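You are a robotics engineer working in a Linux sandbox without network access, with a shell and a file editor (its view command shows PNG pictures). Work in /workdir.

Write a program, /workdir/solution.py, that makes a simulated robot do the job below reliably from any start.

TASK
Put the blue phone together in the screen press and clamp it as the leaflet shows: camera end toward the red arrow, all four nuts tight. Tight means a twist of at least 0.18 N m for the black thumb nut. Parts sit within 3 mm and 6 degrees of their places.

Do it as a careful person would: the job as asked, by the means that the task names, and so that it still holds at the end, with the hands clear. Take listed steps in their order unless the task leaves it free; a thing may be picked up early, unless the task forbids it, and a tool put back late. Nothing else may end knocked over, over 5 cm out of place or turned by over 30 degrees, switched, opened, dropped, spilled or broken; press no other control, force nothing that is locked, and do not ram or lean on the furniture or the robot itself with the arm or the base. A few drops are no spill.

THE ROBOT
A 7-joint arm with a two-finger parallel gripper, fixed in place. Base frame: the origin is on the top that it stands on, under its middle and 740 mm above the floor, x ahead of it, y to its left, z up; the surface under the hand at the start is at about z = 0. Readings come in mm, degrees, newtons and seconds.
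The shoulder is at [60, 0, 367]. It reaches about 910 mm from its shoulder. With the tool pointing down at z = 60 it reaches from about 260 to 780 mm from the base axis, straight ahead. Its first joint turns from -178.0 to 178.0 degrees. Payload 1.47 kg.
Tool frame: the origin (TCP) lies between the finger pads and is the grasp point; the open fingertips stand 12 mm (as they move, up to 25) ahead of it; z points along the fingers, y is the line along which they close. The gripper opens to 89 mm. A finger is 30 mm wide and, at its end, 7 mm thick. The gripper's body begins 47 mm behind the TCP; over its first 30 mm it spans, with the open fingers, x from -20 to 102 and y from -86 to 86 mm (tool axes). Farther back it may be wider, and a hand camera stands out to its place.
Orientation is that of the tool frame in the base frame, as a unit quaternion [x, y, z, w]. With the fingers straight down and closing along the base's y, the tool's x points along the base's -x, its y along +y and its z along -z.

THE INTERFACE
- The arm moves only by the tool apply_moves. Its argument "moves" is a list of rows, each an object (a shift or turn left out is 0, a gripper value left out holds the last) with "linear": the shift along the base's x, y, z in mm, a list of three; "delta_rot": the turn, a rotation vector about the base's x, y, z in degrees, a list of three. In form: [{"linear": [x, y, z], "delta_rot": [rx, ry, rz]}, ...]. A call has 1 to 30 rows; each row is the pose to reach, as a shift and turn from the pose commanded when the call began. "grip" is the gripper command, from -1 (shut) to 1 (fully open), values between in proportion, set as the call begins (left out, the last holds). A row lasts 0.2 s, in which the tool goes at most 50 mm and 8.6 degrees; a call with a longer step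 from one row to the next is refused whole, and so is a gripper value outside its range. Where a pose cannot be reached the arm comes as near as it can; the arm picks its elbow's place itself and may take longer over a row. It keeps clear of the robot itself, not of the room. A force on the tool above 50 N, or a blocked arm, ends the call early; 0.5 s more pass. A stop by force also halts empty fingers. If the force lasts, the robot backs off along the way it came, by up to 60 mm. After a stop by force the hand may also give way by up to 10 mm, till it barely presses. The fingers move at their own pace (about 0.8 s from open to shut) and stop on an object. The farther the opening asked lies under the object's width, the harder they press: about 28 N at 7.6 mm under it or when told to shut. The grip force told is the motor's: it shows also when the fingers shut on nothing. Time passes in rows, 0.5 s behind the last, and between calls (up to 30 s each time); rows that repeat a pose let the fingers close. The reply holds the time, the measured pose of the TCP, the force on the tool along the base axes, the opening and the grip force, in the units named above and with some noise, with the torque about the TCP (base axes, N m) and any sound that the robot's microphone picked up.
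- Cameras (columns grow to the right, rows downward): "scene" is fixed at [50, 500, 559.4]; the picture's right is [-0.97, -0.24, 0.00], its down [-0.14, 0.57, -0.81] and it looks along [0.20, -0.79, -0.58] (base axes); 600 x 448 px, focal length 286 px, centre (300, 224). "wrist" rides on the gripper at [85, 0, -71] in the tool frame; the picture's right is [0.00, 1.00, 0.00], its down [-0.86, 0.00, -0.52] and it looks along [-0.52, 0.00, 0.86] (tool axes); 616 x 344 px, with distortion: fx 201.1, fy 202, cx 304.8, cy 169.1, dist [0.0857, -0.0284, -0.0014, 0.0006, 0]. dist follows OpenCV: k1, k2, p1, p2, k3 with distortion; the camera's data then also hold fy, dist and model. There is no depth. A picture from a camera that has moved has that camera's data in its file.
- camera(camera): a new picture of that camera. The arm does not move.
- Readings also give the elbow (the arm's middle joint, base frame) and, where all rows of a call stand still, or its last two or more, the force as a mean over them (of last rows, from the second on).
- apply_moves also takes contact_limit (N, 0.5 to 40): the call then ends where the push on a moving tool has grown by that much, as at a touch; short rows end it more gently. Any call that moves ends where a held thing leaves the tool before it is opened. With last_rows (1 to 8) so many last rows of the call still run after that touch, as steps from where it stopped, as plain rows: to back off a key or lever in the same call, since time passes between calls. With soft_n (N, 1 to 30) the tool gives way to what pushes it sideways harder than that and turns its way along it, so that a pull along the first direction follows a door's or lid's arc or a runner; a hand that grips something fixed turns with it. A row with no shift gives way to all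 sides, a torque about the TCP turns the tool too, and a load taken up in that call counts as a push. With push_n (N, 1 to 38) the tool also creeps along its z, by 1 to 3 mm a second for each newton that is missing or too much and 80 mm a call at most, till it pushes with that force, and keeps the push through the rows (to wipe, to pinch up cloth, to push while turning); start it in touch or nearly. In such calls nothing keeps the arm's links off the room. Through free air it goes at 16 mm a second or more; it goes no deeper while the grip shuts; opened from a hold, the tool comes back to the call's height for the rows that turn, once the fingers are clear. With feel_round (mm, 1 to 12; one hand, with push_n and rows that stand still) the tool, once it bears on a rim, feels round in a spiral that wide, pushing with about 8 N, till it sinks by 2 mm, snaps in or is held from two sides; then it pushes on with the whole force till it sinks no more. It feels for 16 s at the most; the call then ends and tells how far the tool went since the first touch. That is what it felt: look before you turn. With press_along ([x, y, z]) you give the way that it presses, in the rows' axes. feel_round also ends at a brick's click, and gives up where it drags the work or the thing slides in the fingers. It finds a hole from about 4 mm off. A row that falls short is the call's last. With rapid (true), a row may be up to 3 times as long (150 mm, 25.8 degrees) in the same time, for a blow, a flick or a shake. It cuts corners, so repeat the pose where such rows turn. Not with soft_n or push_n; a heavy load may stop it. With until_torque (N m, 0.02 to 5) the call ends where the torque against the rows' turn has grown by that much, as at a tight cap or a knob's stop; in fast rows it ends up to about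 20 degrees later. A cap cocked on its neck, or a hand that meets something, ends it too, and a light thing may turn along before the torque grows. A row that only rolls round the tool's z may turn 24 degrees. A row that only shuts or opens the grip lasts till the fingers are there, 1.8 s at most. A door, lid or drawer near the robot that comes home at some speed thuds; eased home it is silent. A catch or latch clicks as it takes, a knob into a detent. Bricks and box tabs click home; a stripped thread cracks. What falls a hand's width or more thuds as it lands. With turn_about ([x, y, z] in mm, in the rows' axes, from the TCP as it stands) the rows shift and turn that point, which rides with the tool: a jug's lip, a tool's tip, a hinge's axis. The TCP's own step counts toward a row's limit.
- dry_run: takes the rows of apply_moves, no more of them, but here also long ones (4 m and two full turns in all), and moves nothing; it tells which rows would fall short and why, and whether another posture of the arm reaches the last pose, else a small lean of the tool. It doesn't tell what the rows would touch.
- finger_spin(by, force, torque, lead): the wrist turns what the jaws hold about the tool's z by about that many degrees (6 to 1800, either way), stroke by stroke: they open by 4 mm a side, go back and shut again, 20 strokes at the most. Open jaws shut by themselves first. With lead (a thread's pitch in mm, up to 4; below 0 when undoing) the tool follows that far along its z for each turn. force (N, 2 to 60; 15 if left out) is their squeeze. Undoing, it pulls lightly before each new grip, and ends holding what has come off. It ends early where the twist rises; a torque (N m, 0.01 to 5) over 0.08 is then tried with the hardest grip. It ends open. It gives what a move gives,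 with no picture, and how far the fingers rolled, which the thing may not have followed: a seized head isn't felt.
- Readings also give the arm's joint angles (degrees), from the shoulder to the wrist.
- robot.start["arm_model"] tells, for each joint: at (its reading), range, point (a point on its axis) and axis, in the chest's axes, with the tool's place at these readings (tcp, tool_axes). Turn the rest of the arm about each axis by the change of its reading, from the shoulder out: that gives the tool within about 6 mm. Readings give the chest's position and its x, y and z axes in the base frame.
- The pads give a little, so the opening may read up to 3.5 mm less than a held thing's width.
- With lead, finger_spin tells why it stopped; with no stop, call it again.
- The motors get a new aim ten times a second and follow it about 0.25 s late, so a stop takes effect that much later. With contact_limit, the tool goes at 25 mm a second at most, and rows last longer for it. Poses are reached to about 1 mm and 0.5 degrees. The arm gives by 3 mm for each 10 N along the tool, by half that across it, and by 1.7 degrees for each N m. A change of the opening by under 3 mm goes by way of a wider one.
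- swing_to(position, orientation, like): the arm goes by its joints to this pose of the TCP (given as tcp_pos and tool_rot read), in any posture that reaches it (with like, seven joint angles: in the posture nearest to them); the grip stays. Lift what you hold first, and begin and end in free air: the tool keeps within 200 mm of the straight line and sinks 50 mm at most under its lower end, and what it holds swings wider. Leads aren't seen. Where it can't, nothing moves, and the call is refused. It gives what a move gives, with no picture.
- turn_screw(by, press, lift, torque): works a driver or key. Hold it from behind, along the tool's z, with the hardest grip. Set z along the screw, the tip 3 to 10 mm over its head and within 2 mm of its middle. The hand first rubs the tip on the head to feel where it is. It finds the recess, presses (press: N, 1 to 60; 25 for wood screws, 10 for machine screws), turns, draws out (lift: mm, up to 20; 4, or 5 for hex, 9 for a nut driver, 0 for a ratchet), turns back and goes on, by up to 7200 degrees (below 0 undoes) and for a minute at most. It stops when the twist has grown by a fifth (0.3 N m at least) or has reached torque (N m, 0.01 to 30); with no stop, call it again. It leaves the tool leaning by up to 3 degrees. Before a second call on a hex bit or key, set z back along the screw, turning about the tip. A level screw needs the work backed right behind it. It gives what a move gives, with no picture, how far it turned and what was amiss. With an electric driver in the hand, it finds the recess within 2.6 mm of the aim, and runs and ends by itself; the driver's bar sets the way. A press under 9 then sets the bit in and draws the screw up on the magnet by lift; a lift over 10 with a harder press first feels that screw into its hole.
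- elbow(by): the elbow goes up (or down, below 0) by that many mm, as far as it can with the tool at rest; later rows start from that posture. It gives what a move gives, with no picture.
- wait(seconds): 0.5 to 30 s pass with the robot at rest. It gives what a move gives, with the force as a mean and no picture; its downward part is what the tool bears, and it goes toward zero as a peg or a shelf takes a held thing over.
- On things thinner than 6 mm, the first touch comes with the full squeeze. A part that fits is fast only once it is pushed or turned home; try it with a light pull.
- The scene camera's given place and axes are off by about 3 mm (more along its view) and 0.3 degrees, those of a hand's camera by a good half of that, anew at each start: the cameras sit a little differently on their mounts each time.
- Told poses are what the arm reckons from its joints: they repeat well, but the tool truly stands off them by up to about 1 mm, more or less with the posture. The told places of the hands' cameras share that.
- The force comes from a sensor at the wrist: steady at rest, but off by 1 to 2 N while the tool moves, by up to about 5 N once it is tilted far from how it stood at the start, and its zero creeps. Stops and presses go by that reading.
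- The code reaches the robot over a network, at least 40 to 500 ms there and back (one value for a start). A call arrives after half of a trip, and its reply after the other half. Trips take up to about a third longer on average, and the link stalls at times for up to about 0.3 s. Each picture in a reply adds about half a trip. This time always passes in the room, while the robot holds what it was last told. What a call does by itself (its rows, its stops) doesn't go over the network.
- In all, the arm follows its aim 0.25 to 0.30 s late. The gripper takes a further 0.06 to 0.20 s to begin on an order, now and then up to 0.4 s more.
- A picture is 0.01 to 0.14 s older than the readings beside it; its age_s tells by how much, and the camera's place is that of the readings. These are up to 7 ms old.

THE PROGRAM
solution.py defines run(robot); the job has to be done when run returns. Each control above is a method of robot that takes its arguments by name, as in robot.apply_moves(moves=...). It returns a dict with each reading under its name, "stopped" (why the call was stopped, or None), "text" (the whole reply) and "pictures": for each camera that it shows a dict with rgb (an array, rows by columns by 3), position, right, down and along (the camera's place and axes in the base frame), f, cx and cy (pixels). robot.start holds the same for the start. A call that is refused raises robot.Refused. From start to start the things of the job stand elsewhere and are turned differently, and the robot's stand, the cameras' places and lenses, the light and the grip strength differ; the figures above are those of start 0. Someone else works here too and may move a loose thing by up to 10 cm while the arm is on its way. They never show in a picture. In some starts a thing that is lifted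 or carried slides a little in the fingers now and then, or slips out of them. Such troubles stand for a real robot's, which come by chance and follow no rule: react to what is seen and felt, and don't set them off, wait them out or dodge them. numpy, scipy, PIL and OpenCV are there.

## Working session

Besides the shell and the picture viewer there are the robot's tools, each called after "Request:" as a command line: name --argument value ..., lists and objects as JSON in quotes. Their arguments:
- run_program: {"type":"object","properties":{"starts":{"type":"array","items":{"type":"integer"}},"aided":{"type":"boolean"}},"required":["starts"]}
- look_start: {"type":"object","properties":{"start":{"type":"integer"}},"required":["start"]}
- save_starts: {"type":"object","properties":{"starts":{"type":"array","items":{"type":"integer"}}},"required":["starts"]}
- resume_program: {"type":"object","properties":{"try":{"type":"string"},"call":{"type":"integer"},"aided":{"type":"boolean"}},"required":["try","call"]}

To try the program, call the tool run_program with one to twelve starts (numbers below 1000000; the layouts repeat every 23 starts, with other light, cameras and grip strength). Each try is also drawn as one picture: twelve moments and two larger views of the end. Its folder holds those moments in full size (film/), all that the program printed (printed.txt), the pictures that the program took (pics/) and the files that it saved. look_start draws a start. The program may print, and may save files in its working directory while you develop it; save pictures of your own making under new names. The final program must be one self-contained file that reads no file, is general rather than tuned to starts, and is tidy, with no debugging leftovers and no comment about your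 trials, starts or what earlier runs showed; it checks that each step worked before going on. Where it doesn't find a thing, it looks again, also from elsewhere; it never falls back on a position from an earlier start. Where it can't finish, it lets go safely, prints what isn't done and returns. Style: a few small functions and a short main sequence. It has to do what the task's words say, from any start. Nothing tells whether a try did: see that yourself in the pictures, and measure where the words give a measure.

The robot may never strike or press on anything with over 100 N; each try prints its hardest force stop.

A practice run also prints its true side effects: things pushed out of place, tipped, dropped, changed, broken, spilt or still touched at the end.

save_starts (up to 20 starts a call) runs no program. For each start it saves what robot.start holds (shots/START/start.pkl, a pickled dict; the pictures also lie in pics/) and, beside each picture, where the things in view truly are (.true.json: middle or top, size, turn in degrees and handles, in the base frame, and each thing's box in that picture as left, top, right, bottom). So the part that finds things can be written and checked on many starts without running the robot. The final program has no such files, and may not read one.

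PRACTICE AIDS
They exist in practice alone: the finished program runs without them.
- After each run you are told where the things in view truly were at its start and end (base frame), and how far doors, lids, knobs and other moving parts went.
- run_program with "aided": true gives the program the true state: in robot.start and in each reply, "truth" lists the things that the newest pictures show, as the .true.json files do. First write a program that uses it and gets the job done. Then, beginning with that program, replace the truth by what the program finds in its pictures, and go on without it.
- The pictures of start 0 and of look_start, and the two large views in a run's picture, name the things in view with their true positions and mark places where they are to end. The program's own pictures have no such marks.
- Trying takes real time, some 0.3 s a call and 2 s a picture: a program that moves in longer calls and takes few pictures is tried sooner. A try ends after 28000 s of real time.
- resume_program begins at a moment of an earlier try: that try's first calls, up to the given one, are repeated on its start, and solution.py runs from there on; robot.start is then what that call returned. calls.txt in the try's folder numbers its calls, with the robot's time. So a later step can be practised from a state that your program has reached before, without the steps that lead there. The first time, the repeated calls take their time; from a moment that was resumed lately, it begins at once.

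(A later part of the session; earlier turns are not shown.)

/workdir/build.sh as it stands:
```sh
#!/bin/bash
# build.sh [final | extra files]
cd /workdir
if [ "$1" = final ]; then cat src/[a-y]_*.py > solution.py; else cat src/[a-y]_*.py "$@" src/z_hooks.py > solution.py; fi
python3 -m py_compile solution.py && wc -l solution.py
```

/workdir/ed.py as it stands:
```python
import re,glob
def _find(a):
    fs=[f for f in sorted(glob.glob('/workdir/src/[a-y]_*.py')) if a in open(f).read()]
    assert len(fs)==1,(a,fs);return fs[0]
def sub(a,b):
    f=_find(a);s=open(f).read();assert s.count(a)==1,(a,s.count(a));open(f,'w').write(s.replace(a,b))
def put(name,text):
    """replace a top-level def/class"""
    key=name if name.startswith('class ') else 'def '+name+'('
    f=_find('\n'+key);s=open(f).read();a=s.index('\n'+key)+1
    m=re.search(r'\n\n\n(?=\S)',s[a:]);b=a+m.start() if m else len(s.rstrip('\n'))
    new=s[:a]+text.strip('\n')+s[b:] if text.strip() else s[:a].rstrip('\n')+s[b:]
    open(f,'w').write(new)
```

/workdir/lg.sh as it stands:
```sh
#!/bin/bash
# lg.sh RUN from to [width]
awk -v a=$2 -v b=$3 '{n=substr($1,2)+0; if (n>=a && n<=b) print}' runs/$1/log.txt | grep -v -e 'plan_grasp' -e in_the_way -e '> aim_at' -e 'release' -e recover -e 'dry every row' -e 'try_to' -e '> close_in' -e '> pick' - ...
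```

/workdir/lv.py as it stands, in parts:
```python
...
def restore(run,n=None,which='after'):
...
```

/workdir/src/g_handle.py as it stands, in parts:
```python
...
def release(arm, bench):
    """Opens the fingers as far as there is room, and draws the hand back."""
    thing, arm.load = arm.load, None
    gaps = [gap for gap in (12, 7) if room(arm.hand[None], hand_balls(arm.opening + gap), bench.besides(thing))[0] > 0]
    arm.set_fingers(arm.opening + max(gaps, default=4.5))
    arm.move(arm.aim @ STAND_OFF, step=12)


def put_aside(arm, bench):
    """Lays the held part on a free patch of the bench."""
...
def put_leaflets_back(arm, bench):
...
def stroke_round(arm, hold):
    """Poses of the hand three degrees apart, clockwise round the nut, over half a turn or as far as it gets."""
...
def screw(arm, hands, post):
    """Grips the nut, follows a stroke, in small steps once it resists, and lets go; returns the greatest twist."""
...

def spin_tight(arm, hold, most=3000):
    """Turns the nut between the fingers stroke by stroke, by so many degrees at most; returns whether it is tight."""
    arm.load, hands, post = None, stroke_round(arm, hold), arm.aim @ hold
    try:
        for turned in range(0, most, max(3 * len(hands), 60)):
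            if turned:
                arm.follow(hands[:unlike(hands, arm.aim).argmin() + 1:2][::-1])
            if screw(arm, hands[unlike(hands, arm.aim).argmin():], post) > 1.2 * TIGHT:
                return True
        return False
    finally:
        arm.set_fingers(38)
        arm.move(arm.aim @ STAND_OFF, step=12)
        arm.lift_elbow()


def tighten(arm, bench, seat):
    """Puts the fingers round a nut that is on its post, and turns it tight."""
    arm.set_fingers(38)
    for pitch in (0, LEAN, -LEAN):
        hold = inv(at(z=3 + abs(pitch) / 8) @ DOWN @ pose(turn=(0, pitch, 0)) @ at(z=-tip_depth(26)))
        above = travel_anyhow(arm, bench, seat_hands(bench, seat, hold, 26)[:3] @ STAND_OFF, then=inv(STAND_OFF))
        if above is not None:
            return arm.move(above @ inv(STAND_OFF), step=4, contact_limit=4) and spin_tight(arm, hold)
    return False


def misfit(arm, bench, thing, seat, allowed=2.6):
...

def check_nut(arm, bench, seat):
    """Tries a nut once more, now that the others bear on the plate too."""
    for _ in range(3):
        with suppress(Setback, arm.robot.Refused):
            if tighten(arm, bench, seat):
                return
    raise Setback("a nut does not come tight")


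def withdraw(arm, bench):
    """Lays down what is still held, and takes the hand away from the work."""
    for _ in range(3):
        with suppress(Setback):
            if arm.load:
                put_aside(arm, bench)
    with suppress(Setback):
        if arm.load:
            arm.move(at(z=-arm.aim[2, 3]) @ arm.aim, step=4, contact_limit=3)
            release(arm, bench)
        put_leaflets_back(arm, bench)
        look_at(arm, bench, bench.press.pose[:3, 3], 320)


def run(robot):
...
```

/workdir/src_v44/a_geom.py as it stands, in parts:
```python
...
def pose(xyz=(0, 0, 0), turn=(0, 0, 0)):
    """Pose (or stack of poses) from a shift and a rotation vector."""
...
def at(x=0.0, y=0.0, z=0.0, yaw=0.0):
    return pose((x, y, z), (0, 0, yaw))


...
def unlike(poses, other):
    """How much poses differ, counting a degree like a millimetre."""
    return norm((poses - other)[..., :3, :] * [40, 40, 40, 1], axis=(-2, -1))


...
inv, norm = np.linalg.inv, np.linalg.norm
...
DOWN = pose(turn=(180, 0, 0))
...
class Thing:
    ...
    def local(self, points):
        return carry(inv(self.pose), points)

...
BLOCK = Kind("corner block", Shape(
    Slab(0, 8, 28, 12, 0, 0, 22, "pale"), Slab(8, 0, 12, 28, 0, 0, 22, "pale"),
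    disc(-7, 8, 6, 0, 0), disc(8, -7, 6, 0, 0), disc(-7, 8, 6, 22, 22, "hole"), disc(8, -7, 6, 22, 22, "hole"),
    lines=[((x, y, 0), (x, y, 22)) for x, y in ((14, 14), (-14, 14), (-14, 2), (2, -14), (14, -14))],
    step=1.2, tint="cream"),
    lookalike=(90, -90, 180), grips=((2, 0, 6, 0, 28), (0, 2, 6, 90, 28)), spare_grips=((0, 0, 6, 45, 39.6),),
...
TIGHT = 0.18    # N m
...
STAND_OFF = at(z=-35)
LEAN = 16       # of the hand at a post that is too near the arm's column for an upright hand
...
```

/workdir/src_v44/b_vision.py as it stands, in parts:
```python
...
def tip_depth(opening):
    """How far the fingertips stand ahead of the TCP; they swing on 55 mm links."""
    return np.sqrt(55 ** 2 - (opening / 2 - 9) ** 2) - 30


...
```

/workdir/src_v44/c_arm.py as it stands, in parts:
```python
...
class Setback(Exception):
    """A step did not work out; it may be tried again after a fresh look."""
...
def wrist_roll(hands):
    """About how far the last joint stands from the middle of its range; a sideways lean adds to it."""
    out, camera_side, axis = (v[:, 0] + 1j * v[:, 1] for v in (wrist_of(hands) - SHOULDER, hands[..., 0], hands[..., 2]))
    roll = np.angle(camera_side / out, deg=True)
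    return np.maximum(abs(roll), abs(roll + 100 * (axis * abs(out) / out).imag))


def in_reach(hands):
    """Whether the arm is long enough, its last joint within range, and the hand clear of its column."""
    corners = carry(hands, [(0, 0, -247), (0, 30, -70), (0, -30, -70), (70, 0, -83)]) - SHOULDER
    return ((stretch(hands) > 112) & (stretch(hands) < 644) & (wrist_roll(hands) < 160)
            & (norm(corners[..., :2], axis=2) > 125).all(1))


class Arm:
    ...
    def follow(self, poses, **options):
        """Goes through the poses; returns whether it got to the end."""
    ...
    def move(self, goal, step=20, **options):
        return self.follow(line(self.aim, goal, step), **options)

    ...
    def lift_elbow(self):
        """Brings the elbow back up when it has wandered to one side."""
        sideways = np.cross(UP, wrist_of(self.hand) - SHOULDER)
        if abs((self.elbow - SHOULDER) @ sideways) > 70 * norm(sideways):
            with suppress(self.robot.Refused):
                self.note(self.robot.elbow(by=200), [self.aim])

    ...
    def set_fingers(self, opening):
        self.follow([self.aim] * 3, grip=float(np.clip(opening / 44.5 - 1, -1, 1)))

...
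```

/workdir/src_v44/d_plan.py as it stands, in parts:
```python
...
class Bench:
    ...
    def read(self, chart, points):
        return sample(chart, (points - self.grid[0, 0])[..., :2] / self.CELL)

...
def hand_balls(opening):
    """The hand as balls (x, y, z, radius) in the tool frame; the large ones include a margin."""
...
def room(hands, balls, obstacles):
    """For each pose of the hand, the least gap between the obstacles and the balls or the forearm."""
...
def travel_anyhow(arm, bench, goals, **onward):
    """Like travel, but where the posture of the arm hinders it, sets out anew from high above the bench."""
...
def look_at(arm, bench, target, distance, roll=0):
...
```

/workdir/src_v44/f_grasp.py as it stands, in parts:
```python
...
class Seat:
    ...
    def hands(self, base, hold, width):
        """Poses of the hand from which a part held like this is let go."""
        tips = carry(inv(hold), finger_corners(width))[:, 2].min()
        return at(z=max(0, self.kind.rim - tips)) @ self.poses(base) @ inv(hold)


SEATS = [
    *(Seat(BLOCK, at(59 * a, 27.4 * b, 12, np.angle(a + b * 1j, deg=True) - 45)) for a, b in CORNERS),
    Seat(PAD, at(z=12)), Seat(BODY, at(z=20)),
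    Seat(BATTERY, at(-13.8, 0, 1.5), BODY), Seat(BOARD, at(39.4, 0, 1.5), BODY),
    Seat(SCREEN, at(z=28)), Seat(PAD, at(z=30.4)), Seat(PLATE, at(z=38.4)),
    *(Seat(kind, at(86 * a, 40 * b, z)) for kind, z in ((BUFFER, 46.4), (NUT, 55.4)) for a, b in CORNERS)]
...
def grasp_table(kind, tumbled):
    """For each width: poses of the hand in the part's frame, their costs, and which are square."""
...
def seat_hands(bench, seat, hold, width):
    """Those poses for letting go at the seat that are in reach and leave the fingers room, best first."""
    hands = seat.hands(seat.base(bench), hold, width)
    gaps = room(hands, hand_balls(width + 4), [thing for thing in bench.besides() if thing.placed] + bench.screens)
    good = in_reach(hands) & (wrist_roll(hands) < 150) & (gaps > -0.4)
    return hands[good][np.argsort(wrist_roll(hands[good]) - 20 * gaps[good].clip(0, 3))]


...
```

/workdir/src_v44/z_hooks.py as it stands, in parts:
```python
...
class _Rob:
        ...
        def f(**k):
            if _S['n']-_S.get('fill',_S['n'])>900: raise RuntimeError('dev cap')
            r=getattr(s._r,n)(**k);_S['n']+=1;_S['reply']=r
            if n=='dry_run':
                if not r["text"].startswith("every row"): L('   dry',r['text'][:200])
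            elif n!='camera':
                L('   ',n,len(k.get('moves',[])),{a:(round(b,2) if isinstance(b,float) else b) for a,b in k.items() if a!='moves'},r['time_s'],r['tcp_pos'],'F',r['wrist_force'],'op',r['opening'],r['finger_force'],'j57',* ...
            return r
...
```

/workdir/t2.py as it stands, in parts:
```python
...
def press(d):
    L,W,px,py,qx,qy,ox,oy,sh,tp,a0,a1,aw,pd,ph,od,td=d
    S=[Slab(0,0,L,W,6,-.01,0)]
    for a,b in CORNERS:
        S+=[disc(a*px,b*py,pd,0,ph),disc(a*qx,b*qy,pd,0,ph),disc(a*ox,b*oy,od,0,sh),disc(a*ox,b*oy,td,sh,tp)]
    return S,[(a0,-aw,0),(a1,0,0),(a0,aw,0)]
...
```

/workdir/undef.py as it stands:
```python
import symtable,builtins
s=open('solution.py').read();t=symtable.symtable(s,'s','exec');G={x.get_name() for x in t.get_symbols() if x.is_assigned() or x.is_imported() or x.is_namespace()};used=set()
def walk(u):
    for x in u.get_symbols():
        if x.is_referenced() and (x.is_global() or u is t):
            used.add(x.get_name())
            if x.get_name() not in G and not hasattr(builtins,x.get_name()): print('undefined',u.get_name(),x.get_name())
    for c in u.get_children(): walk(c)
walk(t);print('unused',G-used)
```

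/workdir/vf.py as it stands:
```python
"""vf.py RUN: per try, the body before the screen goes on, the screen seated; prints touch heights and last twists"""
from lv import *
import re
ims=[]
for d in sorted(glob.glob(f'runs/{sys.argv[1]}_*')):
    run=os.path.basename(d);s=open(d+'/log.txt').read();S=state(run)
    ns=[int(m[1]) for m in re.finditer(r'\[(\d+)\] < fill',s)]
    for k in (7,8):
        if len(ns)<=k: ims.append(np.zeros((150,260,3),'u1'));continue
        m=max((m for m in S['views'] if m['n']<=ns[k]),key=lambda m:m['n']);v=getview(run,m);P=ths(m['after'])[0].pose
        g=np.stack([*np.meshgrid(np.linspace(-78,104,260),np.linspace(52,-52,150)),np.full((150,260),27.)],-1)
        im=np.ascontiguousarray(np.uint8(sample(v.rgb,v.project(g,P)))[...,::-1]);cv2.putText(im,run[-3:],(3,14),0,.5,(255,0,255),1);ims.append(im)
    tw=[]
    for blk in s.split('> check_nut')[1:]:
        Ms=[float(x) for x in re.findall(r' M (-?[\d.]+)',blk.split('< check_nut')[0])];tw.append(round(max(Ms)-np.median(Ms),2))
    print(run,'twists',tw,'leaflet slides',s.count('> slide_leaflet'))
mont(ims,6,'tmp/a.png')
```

View /workdir/tmp/a.png

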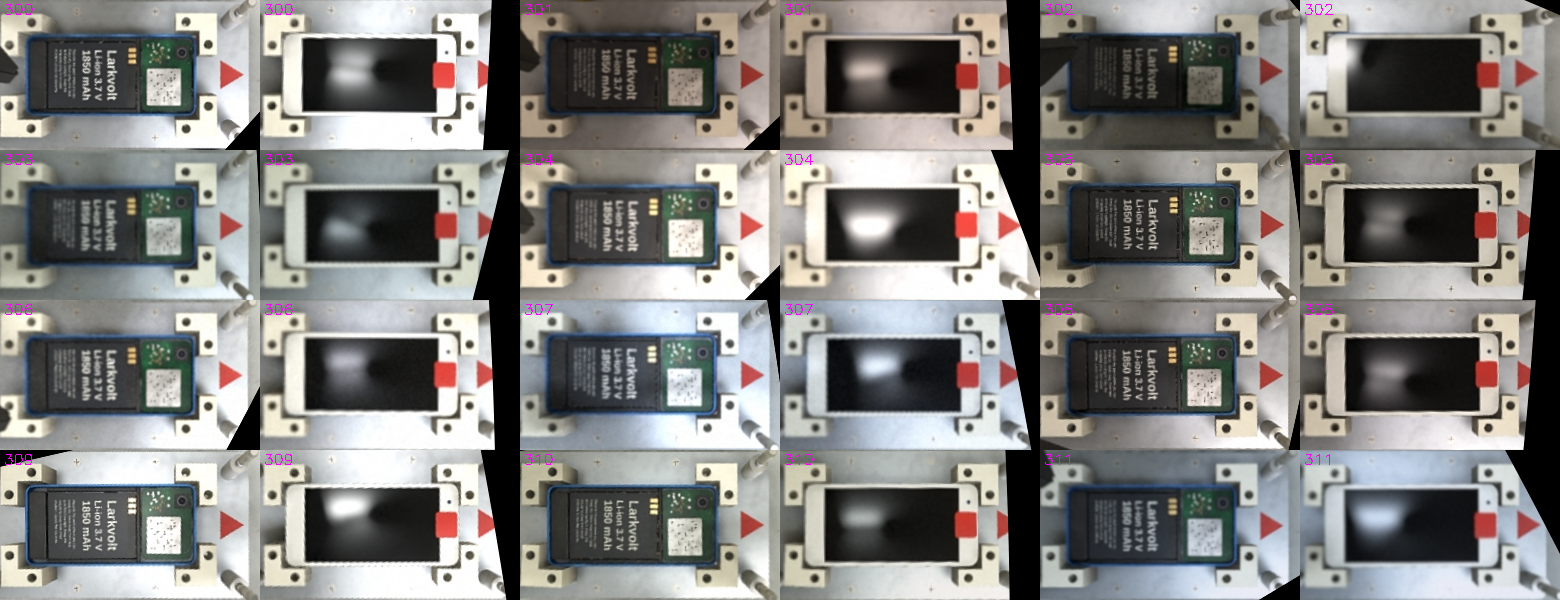

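```bash
cd /workdir && cat > tw.py <<'E'
import re,sys,glob
for d in sorted(glob.glob(f'runs/{sys.argv[1]}_*')):
    s=open(d+'/log.txt').read();out=[]
    for blk in s.split('> check_nut')[1:]:
        blk=blk.split('< check_nut')[0].split('> spin_tight')[-1]
        R=[(float(m[1]),float(m[2])) for m in re.finditer(r' op ([\d.]+) .* M (-?[\d.]+)',blk)]
        held=[M for op,M in R if op<30];free=[M for op,M in R if op>30]
        out.append('%.2f/%.2f'%(max(held[-4:]),free[-1]))
    print(d[-3:],*out)
E
python3 tw.py 044; n=$(grep '> check_nut' runs/044_start307/log.txt | tail -1 | sed 's/\[\([0-9]*\).*/\1/'); ./lg.sh 044_start307 $n $((n+22)) 130
```

```text
300 0.25/0.02 0.29/-0.01 0.28/0.01 0.28/0.01
301 0.27/-0.02 0.32/-0.02 0.31/-0.03 0.27/-0.02
302 0.29/0.01 0.31/0.01 0.40/0.06 0.34/0.02
303 0.29/-0.02 0.28/-0.03 0.25/-0.02 0.29/-0.02
304 0.28/-0.03 0.28/-0.03 0.26/-0.03 0.27/-0.04
305 0.25/0.00 0.30/-0.01 0.27/0.00 0.30/-0.01
306 0.35/0.02 0.32/0.03 0.32/0.02 0.34/0.02
307 0.34/0.04 0.18/0.04 0.23/0.04 0.28/0.06
308 0.30/0.01 0.32/0.01 0.28/0.01 0.30/0.01
309 0.33/-0.02 0.29/-0.02 0.32/-0.02 0.29/-0.02
310 0.25/-0.02 0.29/-0.02 0.30/-0.02 0.36/-0.02
311 0.34/0.02 0.31/0.00 0.38/0.01 0.34/0.02
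[1392] elbow 0 {'by': 200} 2596.9 [452.7,-169.6,118.7] F [-0.2,0.0,-0.2] op 37.7 0.1 j57 22 77 M 0.04 
[1392] < spin_tight True
[1392] < tighten True
[1392] < check_nut None
[1392] > check_nut  
[1392] > tighten  
[1393] mv 3 {'grip': -0.15} 2598.2 [452.5,-169.8,118.5] F [-0.3,-0.1,-0.1] op 37.7 0.1 j57 22 77 M 0.04 
[1395] mv 21 {} 2603.4 [387.3,8.5,117.8] F [-0.2,0.0,-0.1] op 37.7 0.0 j57 1 0 M 0.06 
[1396] mv 9 {'cl': 4} 2606.0 [387.4,8.6,83.2] F [-0.1,0.1,-0.3] op 37.7 0.1 j57 9 -5 M 0.04 
[1396] > spin_tight (0.0,-0.0,27.9 y-0.0 t180.0) 
[1399] mv 3 {'grip': -1.0} 2608.1 [387.3,8.1,83.3] F [-0.5,-2.6,0.5] op 25.9 20.6 j57 9 -4 M -0.04 
[1400] mv 6 {} 2610.1 [387.4,8.2,83.2] F [0.0,-3.5,0.2] op 25.7 21.3 j57 13 21 M 0.21 
[1401] mv 1 {} 2611.1 [387.4,8.3,83.2] F [-0.4,-0.4,0.1] op 25.7 21.0 j57 13 24 M 0.28 
[1402] mv 1 {} 2612.0 [387.2,8.4,83.2] F [-1.0,0.2,0.6] op 25.7 20.5 j57 14 26 M 0.27 
[1403] mv 1 {} 2612.9 [387.1,8.5,83.2] F [-0.3,0.1,-0.1] op 25.7 20.9 j57 14 29 M 0.27 
[1404] mv 1 {} 2613.9 [387.2,8.6,83.2] F [0.1,0.7,-0.5] op 25.9 21.3 j57 15 32 M 0.23 
[1405] mv 1 {} 2614.8 [387.1,8.6,83.2] F [0.2,0.2,-0.3] op 25.9 21.0 j57 15 34 M 0.24 
[1406] mv 1 {} 2615.8 [387.1,8.8,83.2] F [-0.1,-0.1,-0.3] op 25.9 21.0 j57 16 37 M 0.2 
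[1407] mv 1 {} 2616.7 [387.1,8.8,83.2] F [0.3,0.5,0.1] op 25.9 21.3 j57 16 40 M 0.17 
[1408] mv 1 {} 2617.7 [387.2,8.8,83.2] F [-0.1,0.1,-0.4] op 25.7 20.0 j57 17 42 M 0.18 
[1409] mv 1 {} 2618.6 [387.1,8.9,83.3] F [0.2,0.6,0.2] op 25.7 20.5 j57 17 45 M 0.19 
[1410] mv 1 {} 2619.6 [387.2,9.1,83.2] F [-0.5,0.7,-0.1] op 25.7 20.7 j57 17 48 M 0.24 
[1411] mv 1 {} 2620.5 [387.6,8.6,83.1] F [-1.2,0.3,-0.3] op 25.7 21.0 j57 18 50 M 0.27 
[1412] mv 1 {} 2621.4 [387.6,8.4,83.1] F [-0.1,0.1,-0.3] op 25.9 20.9 j57 18 53 M 0.27 
[1413] mv 1 {} 2622.4 [387.6,8.6,83.2] F [-0.3,0.8,0.0] op 25.9 20.8 j57 19 56 M 0.17 
[1414] mv 1 {} 2623.3 [387.6,8.7,83.2] F [-0.4,0.3,-0.3] op 25.9 21.4 j57 19 58 M 0.22 
```

View /workdir/runs/044_start306/film.png

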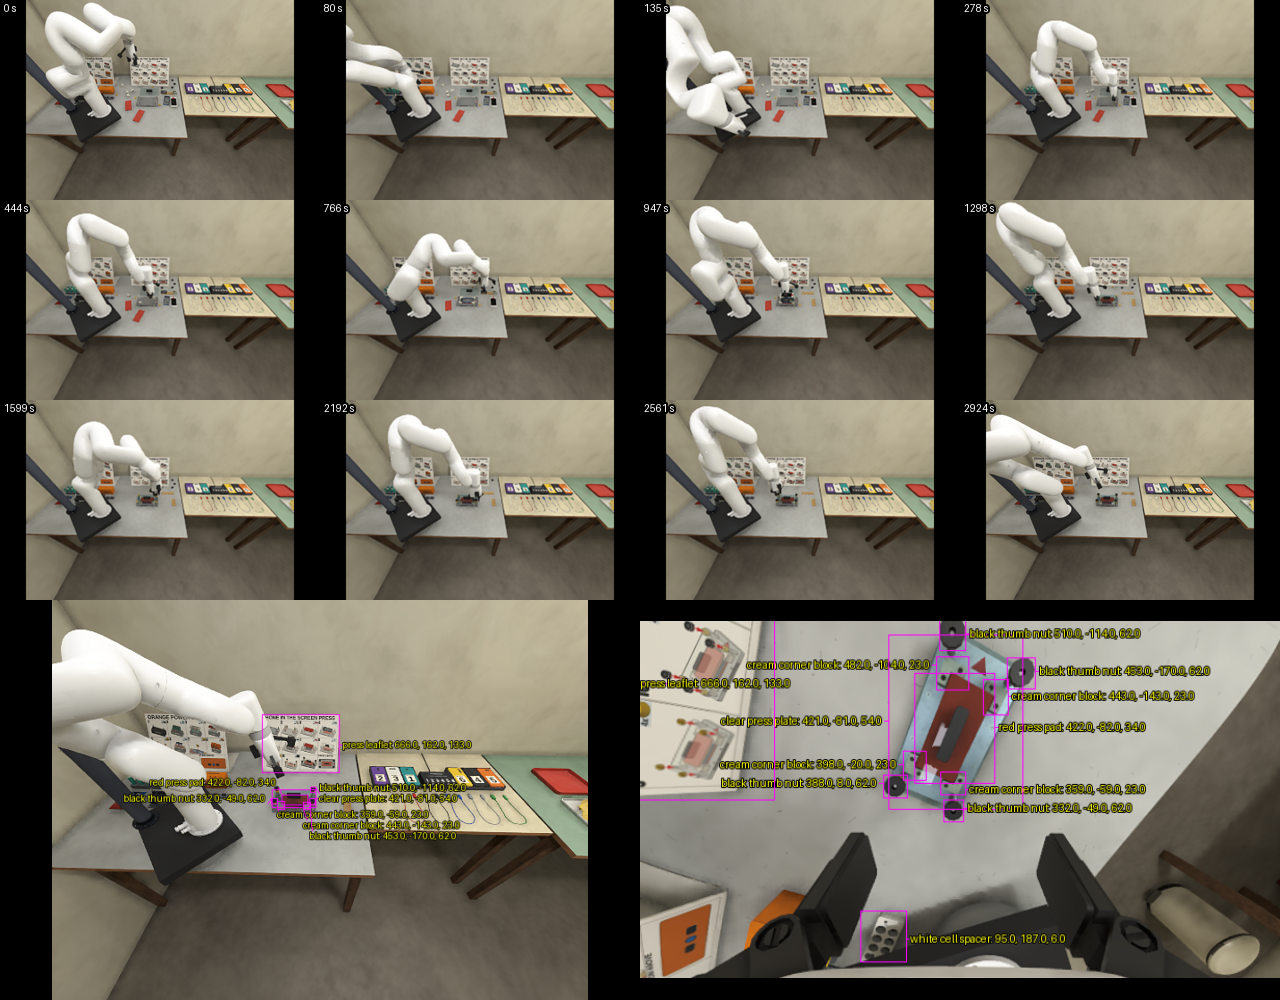

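```bash
cd /workdir; cat > tw.py <<'E'
import re,sys,glob
rows=[]
for d in sorted(sum((glob.glob(f'runs/{a}_*') for a in sys.argv[1:]),[])):
    s=open(d+'/log.txt').read();out=[];ff=[]
    for blk in s.split('> check_nut')[1:]:
        blk=blk.split('< check_nut')[0].split('> spin_tight')[-1]
        R=[(float(m[1]),float(m[3]),float(m[2])) for m in re.finditer(r' op ([\d.]+) ([\d.]+) .* M (-?[\d.]+)',blk)]
        held=[M for op,M,f in R if op<30];free=[M for op,M,f in R if op>30];ff+=[f for op,M,f in R if op<30]
        if held: out.append('%.2f(%d)'%(max(held)-free[-1],len(held)))
    if ff: rows.append((round(sum(ff)/len(ff),1),d[5:],*out))
for r in sorted(rows): print(*r)
E
python3 tw.py 042 044
```

```text
20.9 044_start307 0.30(2) 0.25(21) 0.23(21) 0.22(21)
22.9 042_start231 0.30(9) 0.28(18) 0.31(2) 0.29(6)
23.9 042_start238 0.26(21) 0.30(17) 0.27(21) 0.28(3)
23.9 042_start244 0.26(21) 0.27(8) 0.26(21) 0.26(21)
25.9 042_start242 0.28(2) 0.26(3) 0.32(2) 0.32(2)
27.8 042_start234 0.31(5) 0.31(9) 0.28(2) 0.32(3)
27.8 042_start245 0.33(8) 0.29(4) 0.35(4) 0.29(6)
27.8 044_start302 0.28(7) 0.30(8) 0.34(4) 0.32(2)
27.8 044_start303 0.31(2) 0.31(2) 0.27(5) 0.31(5)
27.9 042_start233 0.33(19) 0.29(6) 0.34(11) 0.30(3)
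27.9 042_start241 0.32(3) 0.32(5) 0.29(5) 0.29(7)
27.9 042_start243 0.29(2) 0.31(5) 0.30(15) 0.34(3)
27.9 042_start246 0.32(4) 0.29(3) 0.35(3) 0.38(4)
27.9 042_start248 0.34(3) 0.33(3) 0.33(6) 0.30(2)
27.9 044_start300 0.23(11) 0.30(7) 0.27(11) 0.27(7)
27.9 044_start301 0.29(6) 0.34(2) 0.34(18) 0.29(8)
27.9 044_start305 0.25(11) 0.31(2) 0.27(8) 0.31(2)
27.9 044_start306 0.33(4) 0.29(14) 0.30(10) 0.32(9)
27.9 044_start309 0.35(2) 0.31(5) 0.34(4) 0.31(4)
27.9 044_start311 0.32(2) 0.31(2) 0.37(2) 0.32(2)
28.0 044_start304 0.31(3) 0.31(6) 0.29(10) 0.31(3)
28.0 044_start308 0.29(3) 0.31(2) 0.27(15) 0.29(2)
28.0 044_start310 0.27(6) 0.31(5) 0.32(3) 0.38(3)
```

```bash
cd /workdir && python3 - <<'E'
import re,glob,numpy as np
D={}
for f in glob.glob('runs/*/log.txt'):
    v=[float(m[1]) for m in re.finditer(r' op 2[5-8]\.\d (\d\d\.\d) ',open(f).read())]
    if len(v)>10: D[f.split('start')[1].split('/')[0]]=round(float(np.percentile(v,60)))
print(sorted(D.values()))
E
./lg.sh 044_start306 155 180 170 | grep -v elbow; grep -n 'force' runs/044_start306/log.txt | grep -v 'as much as was asked' | head -3 | cut -c1-250
```

```text
[20, 20, 21, 21, 21, 22, 22, 23, 23, 23, 23, 24, 24, 24, 24, 24, 25, 25, 25, 25, 25, 25, 25, 25, 26, 26, 26, 26, 26, 26, 26, 26, 26, 26, 26, 26, 26, 26, 26, 26, 26, 26, 26, 26, 26, 27, 27, 27, 28, 28, 28, 28, 28, 28, 28, 28, 28, 28, 28, 28, 28, 28, 28, 28, 28, 28, 28, 28, 28, 28, 28]
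[155] mv 1 {'cl': 6} 303.3 [350.5,169.6,66.0] F [-0.4,-0.5,0.0] op 39.6 0.1 j57 -10 -91 M 0.0 
[156] look (296.2,234.5,135.1 y40.0 t148.7)
[156] < close_in {hand=(350.9,169.4,30.8 y129.6 t180.0) width=28 opening=40 direct=True cost=0.17} block(354.8,164.7,0.0 y129.6 t0.0)s0.86
[157] mv 12 {'cl': 4} 307.1 [350.4,170.1,30.8] F [0.1,-0.6,-0.2] op 39.6 0.1 j57 -14 -88 M 0.0 
[158] mv 3 {'grip': -0.6} 308.8 [350.4,170.1,30.9] F [-0.2,-0.7,0.0] op 28.1 26.7 j57 -14 -88 M 0.0 
[159] mv 3 {'cl': 12} 310.0 [350.6,169.5,44.4] F [-0.1,-0.3,-0.3] op 28.1 27.2 j57 -13 -89 M -0.01 
[159] < pick None block(355.2,164.3,13.5 y129.9 t0.3)s0.86
[161] mv 12 {} 313.3 [354.4,-54.1,110.9] F [0.3,-0.4,-0.2] op 28.1 26.7 j57 1 -146 M 0.0 
[162] mv 3 {'cl': 6} 316.3 [355.1,-54.0,63.7] F [0.0,-0.4,0.1] op 28.1 26.4 j57 -1 -144 M 0.0 row 3: touch
[163] mv 1 {'cl': 10} 317.5 [354.3,-53.5,77.8] F [0.1,-0.4,-0.2] op 28.1 26.6 j57 -1 -144 M -0.01 
[163] > untwist 
[165] mv 16 {} 321.6 [433.5,-67.8,350.3] F [0.1,-0.4,-0.5] op 28.1 25.9 j57 3 -75 M 0.0 
[165] < untwist None
[167] mv 16 {} 325.7 [354.7,-53.7,110.9] F [0.3,-0.6,0.6] op 28.1 26.5 j57 0 -145 M -0.01 
[168] mv 3 {'cl': 6} 328.6 [354.8,-54.0,63.4] F [0.3,-0.5,0.2] op 28.1 26.4 j57 0 -144 M -0.01 row 3: touch
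[169] mv 1 {'cl': 10} 329.8 [353.9,-54.0,78.2] F [0.0,-0.5,-0.5] op 28.1 26.9 j57 0 -144 M -0.02 
[169] > untwist 
[171] mv 16 {} 333.9 [433.1,-68.9,350.1] F [0.4,-0.7,-0.4] op 28.1 26.8 j57 2 -75 M 0.0 
[171] < untwist None
[173] mv 16 {} 338.0 [354.5,-54.4,110.9] F [-0.4,-0.6,-0.6] op 28.1 26.8 j57 0 -144 M -0.01 
[174] mv 3 {'cl': 6} 340.8 [355.3,-54.2,63.4] F [0.2,-0.5,0.7] op 28.1 27.2 j57 2 -146 M 0.0  row 3: the force on the tool passed its limit at 50 N (the rea
[175] mv 1 {'cl': 10} 342.1 [355.6,-54.2,78.3] F [-0.2,-0.6,-0.4] op 28.1 27.0 j57 1 -146 M -0.01 
[175] ! insert Setback('the corner block does not get to its place as it is held')
[175] > put_aside 
[177] mv 30 {} 349.1 [379.8,-153.4,70.9] F [-0.1,-0.4,-0.4] op 28.1 26.7 j57 30 -28 M -0.01 
[178] mv 22 {} 354.2 [376.3,-238.8,53.3] F [-0.3,-0.4,-0.2] op 28.1 26.2 j57 57 57 M -0.02 
[180] mv 11 {'cl': 3} 358.5 [376.9,-238.3,30.6] F [-0.1,-0.1,0.7] op 28.1 26.4 j57 24 81 M -0.01  row 11: touch
215:[174]     apply_moves 3 {'contact_limit': 6} 340.8 [355.3, -54.2, 63.4] F [0.2, -0.5, 0.7] op 28.1 27.2 j57 2 -146 M 0.0 el 643.0  stops so far: 1, the hardest at 50 N; stopped in row 3: the force on the tool passed its limit at 50 N (the rea
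```

```bash
cd /workdir && sed -n '110,400p' src/f_grasp.py; ./lg.sh 044_start306 148 156 200 | grep -v elbow;  grep -e '^\[15[0-6]\] < plan_grasp' runs/044_start306/log.txt | cut -c1-200
```

```text
    return thing.kind is BOARD and width < 30


def strain(hands):
    """A cost for poses near the limits of the arm."""
    return 4 * ramp(wrist_roll(hands), 135, 160) + ramp(stretch(hands), 632, 644) + 2 * ramp(stretch(hands), 160, 112)


def seat_hands(bench, seat, hold, width):
    """Those poses for letting go at the seat that are in reach and leave the fingers room, best first."""
    hands = seat.hands(seat.base(bench), hold, width)
    gaps = room(hands, hand_balls(width + 4), [thing for thing in bench.besides() if thing.placed] + bench.screens)
    good = in_reach(hands) & (wrist_roll(hands) < 150) & (gaps > -0.4)
    return hands[good][np.argsort(wrist_roll(hands[good]) - 20 * gaps[good].clip(0, 3))]


def plan_grasp(bench, thing, seat, obstacles, near=None):
    """The best way to take a part, or None; seat is where it is to go next, if anywhere."""
    best, seat = None, None if thing.tumbled else seat
    table = grasp_table(thing.kind, thing.tumbled and thing.kind.shape.small)
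    if thing.tumbled and thing.kind in (PAD, BODY, SCREEN) and abs(thing.pose[2, 1]) > 0.45:
        table = table | edge_table(thing.kind)
    for width, (local, cost, square) in table.items():
        hands = thing.pose @ local
        wanted = grip_depth(thing, hands[square], width).max()
        floor = 14 if bench.on_press(thing) else 1 if wanted > 3 else 0
        hands[:, 2, 3] += (floor - carry(hands, finger_corners(width))[..., 2].min(1)).clip(0)
        cost = cost + strain(hands) + thing.tumbled * (180 - tilt_of(hands)) / 40
        cost += 100 * ~(in_reach(hands) & in_reach(hands @ STAND_OFF))
        cost += 3 * by_shield(thing, width) * (thing.pose[2, 3] > 3)    # a raised board may tip
        for failed in bench.failed_grasps:
            same_line = (abs(hands[:, :3, 1] @ failed[:3, 1]) > 0.95) & (norm((hands - failed)[:, :3, 3], axis=1) < 25)
            cost += 3 * ramp(unlike(hands, failed), 30, 5) + 1.5 * same_line
        if near:
            cost += ramp(unlike(hands, near.hand), 3, 12)
        for batch in np.array_split(np.argsort(cost), len(cost) // 60 + 1):
            if cost[batch[0]] > (best.cost if best else 50):
                break
            depth = grip_depth(thing, hands[batch], width) / wanted
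            crowding, openings = crowding_of(bench, hands[batch], width, obstacles)
            totals = cost[batch] + crowding + 8 * ramp(depth, 0.95, 0.35) + 100 * (depth < 0.35)
            for k, total, opening in sorted(zip(batch, totals, openings), key=lambda row: row[1]):
                if total < (best.cost if best else 50):
                    direct = bool(seat and square[k] and len(seat_hands(bench, seat, inv(local[k]), width)))
                    grasp = Grasp(hands[k], width, opening, direct, total + 5 * (not direct))
                    best = grasp if not best or grasp.cost < best.cost else best
    return best


def crowding_of(bench, hands, width, obstacles):
    """For each grasp: a cost for how tight and blind the way in is, and the opening that suits it best."""
    openings, costs = width + np.array([12, 7, 4]), []
    for opening, cost in zip(openings, (0, 0.8, 2.5)):
        balls = hand_balls(opening)
        gap = np.min([room(hands @ at(z=-back), balls, obstacles) for back in (0, 15, 35)], 0)
        overlap = bench.overlap(hands, balls) + bench.overlap(hands, balls + [0, 0, 0, 4]) / 20
        costs.append(cost + 4 * ramp(gap, 3.5, 0) + 100 * (gap < 0) + 4 * np.sqrt(overlap))
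    line_of_sight = np.linspace((10, 0, 8, 4), (50, 0, -52, 4), 6)
    return np.min(costs, 0) + 3 * ramp(bench.overlap(hands, line_of_sight), 0, 1), openings[np.argmin(costs, 0)]


def in_the_way(bench, thing):
    """A loose part that has to be moved before this one can be taken, or None."""
    neighbours = [other for other in bench.loose() if other is not thing and other.sureness > 0.6]
    for other in neighbours:
        rim = thing.local(carry(other.pose, other.kind.shape.rim))
        over = rim[thing.kind.shape.outline_distance(rim) < -2.5]
        if len(over) and over[:, 2].mean() > thing.kind.shape.slabs[0].top / 2 + 1:
            return other
    if neighbours and not plan_grasp(bench, thing, None, bench.besides(thing)):
        grasp = plan_grasp(bench, thing, None, bench.besides(thing, *neighbours))
        if grasp:
            return min(neighbours, key=lambda other: room(grasp.hand[None], hand_balls(grasp.opening), [other])[0])
    return None


def leaflet_shift(bench, thing, leaflet):
    """How far the leaflet has to slide along its own width to leave room for taking a part."""
    way, others = -np.sign(leaflet.local(thing.pose[:3, 3])[0]), bench.besides(leaflet, *bench.loose())
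    most = max(0, 115 + way * leaflet.local(bench.homes[leaflet])[0])
    for shift, spare in ((0, 4), (40, 20), (60, 25), (80, 25), (most, 5)):
        moved = Thing(PROP, leaflet.pose @ at(way * (shift - spare)))
        if shift <= most and plan_grasp(bench, thing, None, others + [moved]):
            return way * shift
    return 0


def laying_hand(kind, hold):
    """The pose of the hand that sets a part held like this down at the origin, as flat as it can."""
    hand = DOWN @ inv(hold) if kind.reversible and hold[2, 2] > 0.18 * hold[0, 2] else inv(hold)
    if abs(hand[2, 1]) > 0.9:   # pinched by its edge
        hand = pose(turn=(138 - tilt_of(hand)) * np.cross(UP, hand[:3, 2])) @ hand
    pitch = np.degrees(np.arctan2(hand[2, 0], -hand[2, 2]))
    hand = pose(turn=-excess_pitch(kind, pitch) * hand[:3, 1]) @ hand
    return at(z=-carry(hand @ hold, kind.shape.rim)[:, 2].min()) @ hand


def free_places(arm, bench):
    """Poses of the hand that lay what it holds on a free patch of the bench, best first."""
    size = arm.load.kind.shape.size
    covered = np.any([bench.covered_by(thing) for thing in bench.besides(arm.load, *bench.screens)], 0)
    space = cv2.distanceTransform((bench.bare & ~covered).astype("u1"), cv2.DIST_L2, 5) * bench.CELL - size
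    cells = RANDOM.permutation(np.argwhere(space > min(10, space.max() - 8)))[:1500]
    cells = tuple(np.resize(cells, (1500, 2)).T)
    flat = pose(bench.grid[cells], RANDOM.uniform(-180, 180, (1500, 1)) * UP)
    hands, again = flat @ laying_hand(arm.load.kind, arm.hold), flat @ at(z=25) @ DOWN
    cost = (unlike(hands, arm.hand) / 150 + 3 * ramp(space[cells], 40, 10) + 3 * ramp(wrist_roll(hands), 100, 150)
            + 5 * ramp(abs(stretch(again) - 410), 130, 230) + 5 * ramp(abs(stretch(hands) - 410), 130, 230))
    if arm.load.kind.period == 360:
        cost += 3 * ramp(abs(wrist_roll(again) - 90), 30, 70)
    good = in_reach(hands) & (room(hands, hand_balls(89), bench.besides(arm.load)) > 8)
    return hands[good][np.argsort(cost[good])][:40:8]
[149] mv 13 {} 289.5 [303.4,191.2,80.5] F [-0.2,-0.4,-0.1] op 88.8 0.0 j57 -14 79 M 0.01 
[150] mv 1 {'cl': 6} 290.8 [295.9,185.4,68.3] F [-0.2,-0.1,0.4] op 88.8 0.0 j57 -12 79 M 0.0 
[151] look (360.3,163.2,153.7 y-109.8 t160.9)
[151] < inspect [ block(354.6,164.6,0.0 y129.8 t0.0)s0.86] block(354.6,164.6,0.0 y129.8 t0.0)s0.86
[151] > leaflet_shift block(354.6,164.6,0.0 y129.8 t0.0)s0.86 prop(647.4,144.6,129.7 y-44.8 t60.5)s0.00 
[151] < leaflet_shift 0.00 block(354.6,164.6,0.0 y129.8 t0.0)s0.86 prop(647.4,144.6,129.7 y-44.8 t60.5)s0.00
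[151] > push_level block(354.6,164.6,0.0 y129.8 t0.0)s0.86 
[151] < push_level False block(354.6,164.6,0.0 y129.8 t0.0)s0.86
[152] mv 3 {'grip': -0.1} 296.0 [295.8,185.8,68.5] F [-0.1,-0.2,0.1] op 39.6 0.0 j57 -12 78 M 0.0 
[154] mv 26 {} 302.0 [349.8,169.3,80.9] F [0.0,-0.2,-0.1] op 39.6 0.1 j57 -8 -93 M -0.01 
[155] mv 1 {'cl': 6} 303.3 [350.5,169.6,66.0] F [-0.4,-0.5,0.0] op 39.6 0.1 j57 -10 -91 M 0.0 
[156] look (296.2,234.5,135.1 y40.0 t148.7)
[156] < close_in {hand=(350.9,169.4,30.8 y129.6 t180.0) width=28 opening=40 direct=True cost=0.17} block(354.8,164.7,0.0 y129.6 t0.0)s0.86
[151] < plan_grasp {hand=(353.3,166.2,30.8 y129.8 t180.0) width=28 opening=40 direct=False cost=5.01} block(354.6,164.6,0.0 y129.8 t0.0)s0.86 cpu 0.1
[151] < plan_grasp {hand=(350.7,169.3,30.8 y129.8 t180.0) width=28 opening=40 direct=False cost=5.17} block(354.6,164.6,0.0 y129.8 t0.0)s0.86 cpu 0.2
[151] < plan_grasp {hand=(350.7,169.3,30.8 y129.8 t180.0) width=28 opening=40 direct=True cost=0.17} block(354.6,164.6,0.0 y129.8 t0.0)s0.86 cpu 0.0
[156] < plan_grasp {hand=(350.9,169.4,30.8 y129.6 t180.0) width=28 opening=40 direct=True cost=0.17} block(354.8,164.7,0.0 y129.6 t0.0)s0.86 cpu 0.0
```

```bash
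cd /workdir && cat > t1.py <<'E'
from lv import *
a,bench,m=restore('044_start306',156)
(local,cost,square),=grasp_table(BLOCK,False).values()
for seat in SEATS[:4]:
  out=[]
  for l in local[square]:
    h=seat.hands(bench.press,inv(l),28);g=room(h,hand_balls(32),[bench.press])[0]
    if g<5: out.append((*l[:2,3].round(1).tolist(),round(float(g),1)))
  print(sorted(set(out)))
E
python3 t1.py; ./lg.sh 044_start302 690 700 170 | grep -v elbow;  ./lg.sh 044_start306 1136 1150 170 | grep -v elbow
```

```text
[(-0.0, -9.5, 1.1), (-0.0, -6.0, -2.2), (-0.0, -2.0, -6.1), (-0.0, 2.0, -9.7), (-0.0, 6.0, -10.5), (-0.0, 10.0, -10.4), (-0.0, 13.5, -9.3), (2.0, 0.0, 4.5), (6.0, 0.0, 1.0), (10.0, 0.0, -2.0), (13.5, 0.0, -2.9)]
[(-0.0, -9.5, 1.1), (-0.0, -6.0, -2.2), (-0.0, -2.0, -6.1), (-0.0, 2.0, -9.7), (-0.0, 6.0, -10.5), (-0.0, 10.0, -10.4), (-0.0, 13.5, -9.3), (2.0, 0.0, 4.5), (6.0, 0.0, 1.0), (10.0, 0.0, -2.0), (13.5, 0.0, -2.9)]
[(-9.5, 0.0, 1.1), (-6.0, 0.0, -2.2), (-2.0, 0.0, -6.1), (-0.0, 2.0, 4.5), (-0.0, 6.0, 1.0), (-0.0, 10.0, -2.0), (-0.0, 13.5, -2.9), (2.0, 0.0, -9.7), (6.0, 0.0, -10.5), (10.0, 0.0, -10.4), (13.5, 0.0, -9.3)]
[(-9.5, 0.0, 1.1), (-6.0, 0.0, -2.2), (-2.0, 0.0, -6.1), (-0.0, 2.0, 4.5), (-0.0, 6.0, 1.0), (-0.0, 10.0, -2.0), (-0.0, 13.5, -2.9), (2.0, 0.0, -9.7), (6.0, 0.0, -10.5), (10.0, 0.0, -10.4), (13.5, 0.0, -9.3)]
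[690] look (485.9,-213.9,186.9 y-115.0 t162.9)
[690] > find_attitude thumb nut [ 507.4 -148.8 17. ] [ ] [press(240.0,145.5,0.0 y-90.0 t0.0)s0.00 stand(0.0,0.0,0.0 y0.0 t0.0)s0.00 leaflets(626.1,132.2,0.0 y-90.1 t0.0)s
[690] < find_attitude nut(507.3,-147.8,0.3 y-59.8 t3.0)s0.68
[690] < search_near None
[692] mv 20 {} 1287.4 [276.6,-68.6,94.9] F [-0.3,0.0,-0.5] op 88.3 0.0 j57 17 -107 M -0.01 
[693] look (306.1,5.8,169.5 y-15.8 t152.6)
[693] < inspect [ nut(291.9,5.1,0.0 y0.0 t0.0)s0.91] nut(291.9,5.1,0.0 y0.0 t0.0)s0.91
[693] > leaflet_shift nut(291.9,5.1,0.0 y0.0 t0.0)s0.91 prop(552.5,131.1,130.5 y-89.0 t60.6)s0.00 
[693] < leaflet_shift -0.00 nut(291.9,5.1,0.0 y0.0 t0.0)s0.91 prop(552.5,131.1,130.5 y-89.0 t60.6)s0.00
[693] > push_level nut(291.9,5.1,0.0 y0.0 t0.0)s0.91 
[693] < push_level False nut(291.9,5.1,0.0 y0.0 t0.0)s0.91
[694] mv 3 {'grip': -0.15} 1294.7 [276.8,-68.6,94.9] F [-0.2,0.4,-0.3] op 38.1 0.0 j57 17 -107 M -0.01 
[696] mv 24 {} 1299.6 [290.6,-9.5,81.1] F [-0.4,0.1,-0.4] op 38.1 0.1 j57 13 22 M 0.0 stops so far: 1; row 21: the arm was blocked (arm near the robot's body); the comman
[697] mv 1 {'cl': 10} 1300.8 [290.4,-9.8,96.0] F [0.0,0.2,-0.5] op 38.1 0.2 j57 25 14 M -0.01 stops so far: 1
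[697] ! close_in Blocked('something is in the way of the arm')
[699] mv 6 {} 1307.2 [381.2,-28.9,83.6] F [-0.3,0.1,-0.6] op 38.1 0.0 j57 -87 106 M 0.0 stops so far: 1
[1136] mv 7 {} 2068.7 [808.2,-86.6,77.8] F [-0.4,0.1,-0.2] op 38.0 0.0 j57 23 -50 M -0.01 
[1137] mv 1 {'cl': 6} 2069.9 [808.7,-86.2,63.4] F [-0.3,0.2,-0.3] op 38.0 0.1 j57 23 -50 M 0.0 
[1138] look (862.9,-55.9,153.3 y-60.3 t164.9)
[1138] < close_in {hand=(816.8,-80.9,29.0 y30.0 t164.0) width=26 opening=38 direct=True cost=2.94} nut(822.7,-77.5,0.0 y-0.0 t0.0)s0.77
[1139] mv 12 {'cl': 4} 2073.4 [817.5,-81.8,29.6] F [-0.3,-0.4,0.0] op 38.0 0.1 j57 21 -48 M 0.03 
[1140] mv 2 {} 2074.4 [817.1,-81.4,29.1] F [0.0,-0.3,-0.3] op 38.0 0.2 j57 21 -48 M 0.03 
[1141] mv 3 {'grip': -0.64} 2076.1 [817.1,-81.4,29.1] F [-0.1,-0.4,-0.1] op 15.8 0.1 j57 21 -48 M 0.03 
[1142] mv 3 {'grip': -0.15} 2077.7 [817.1,-81.4,29.1] F [0.1,-0.7,-0.3] op 38.0 0.1 j57 21 -48 M 0.04 
[1143] mv 2 {} 2078.8 [808.2,-86.0,62.0] F [-0.4,-0.1,-0.8] op 38.0 0.1 j57 22 -50 M 0.0 
[1143] ! pick Setback('the fingers missed the thumb nut')
[1145] mv 5 {} 2081.3 [761.6,-101.2,80.8] F [-0.1,0.1,-0.2] op 38.0 0.1 j57 26 -53 M 0.0 
[1147] look (813.2,-63.2,169.1 y-62.7 t162.7)
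[1147] ! inspect Setback('the thumb nut is not where it seemed to be')
[1149] mv 8 {} 2088.5 [703.1,-156.7,61.0] F [0.0,0.1,-0.3] op 88.8 0.0 j57 22 -79 M 0.01 
[1150] look (747.2,-103.0,145.3 y-41.9 t159.9)
[1150] < inspect [ nut(749.3,-108.9,0.0 y-0.0 t0.0)s0.88] nut(749.3,-108.9,0.0 y-0.0 t0.0)s0.88
[1150] > leaflet_shift nut(749.3,-108.9,0.0 y-0.0 t0.0)s0.88 prop(647.4,144.6,129.7 y-44.8 t60.5)s0.00 
[1150] < leaflet_shift -0.00 nut(749.3,-108.9,0.0 y-0.0 t0.0)s0.88 prop(647.4,144.6,129.7 y-44.8 t60.5)s0.00
[1150] > push_level nut(749.3,-108.9,0.0 y-0.0 t0.0)s0.88 
[1150] < push_level False nut(749.3,-108.9,0.0 y-0.0 t0.0)s0.88
```

```bash
cd /workdir && python3 - <<'E'
from ed import *
sub('''    good = in_reach(hands) & (wrist_roll(hands) < 150) & (gaps > -0.4)
''','''    least = 1.5 if seat.kind is BLOCK else -0.4     # a post stands right beside each block
    good = in_reach(hands) & (wrist_roll(hands) < 150) & (gaps > least)
''')
put('spin_tight','''
def spin_tight(arm, hold, most=3000):
    """Turns the nut between the fingers by so many degrees at most; returns the twist if it came tight, else 0."""
    arm.load, hands, post = None, stroke_round(arm, hold), arm.aim @ hold
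    try:
        for turned in range(0, most, max(3 * len(hands), 60)):
            if turned:
                arm.follow(hands[:unlike(hands, arm.aim).argmin() + 1:2][::-1])
            twist = screw(arm, hands[unlike(hands, arm.aim).argmin():], post)
            if twist > 1.2 * TIGHT:
                return twist
        return 0
    finally:
        arm.set_fingers(38)
        arm.move(arm.aim @ STAND_OFF, step=12)
        arm.lift_elbow()
''')
put('tighten','''
def tighten(arm, bench, seat):
    """Puts the fingers round a nut that is on its post and turns it; returns the twist if it came tight, else 0."""
    arm.set_fingers(38)
    for pitch in (0, LEAN, -LEAN):
        hold = inv(at(z=3 + abs(pitch) / 8) @ DOWN @ pose(turn=(0, pitch, 0)) @ at(z=-tip_depth(26)))
        above = travel_anyhow(arm, bench, seat_hands(bench, seat, hold, 26)[:3] @ STAND_OFF, then=inv(STAND_OFF))
        if above is not None:
            return spin_tight(arm, hold) if arm.move(above @ inv(STAND_OFF), step=4, contact_limit=4) else 0
    return 0
''')
put('check_nut','''
def check_nut(arm, bench, seat):
    """Tries a nut once more, now that the others bear on the plate too."""
    for _ in range(3):
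        with suppress(Setback, arm.robot.Refused):
            twist = tighten(arm, bench, seat)
            if twist:
                return print(f"A nut is tight at {twist:.2f} N m.")
    raise Setback("a nut does not come tight")
''')
put('withdraw','''
def withdraw(arm, bench):
    """Lays down what is still held, and takes the hand away from the work."""
    for _ in range(3):
        with suppress(Setback, arm.robot.Refused):
            if arm.load:
                put_aside(arm, bench)
    with suppress(Setback, arm.robot.Refused):
        if arm.load:
            arm.move(at(z=-arm.aim[2, 3]) @ arm.aim, step=4, contact_limit=3)
            release(arm, bench)
        put_leaflets_back(arm, bench)
        look_at(arm, bench, bench.press.pose[:3, 3], 320)
''')
E
./build.sh; python3 undef.py; rm -rf src_v45; cp -r src src_v45
```

```text
1960 solution.py
unused set()
```

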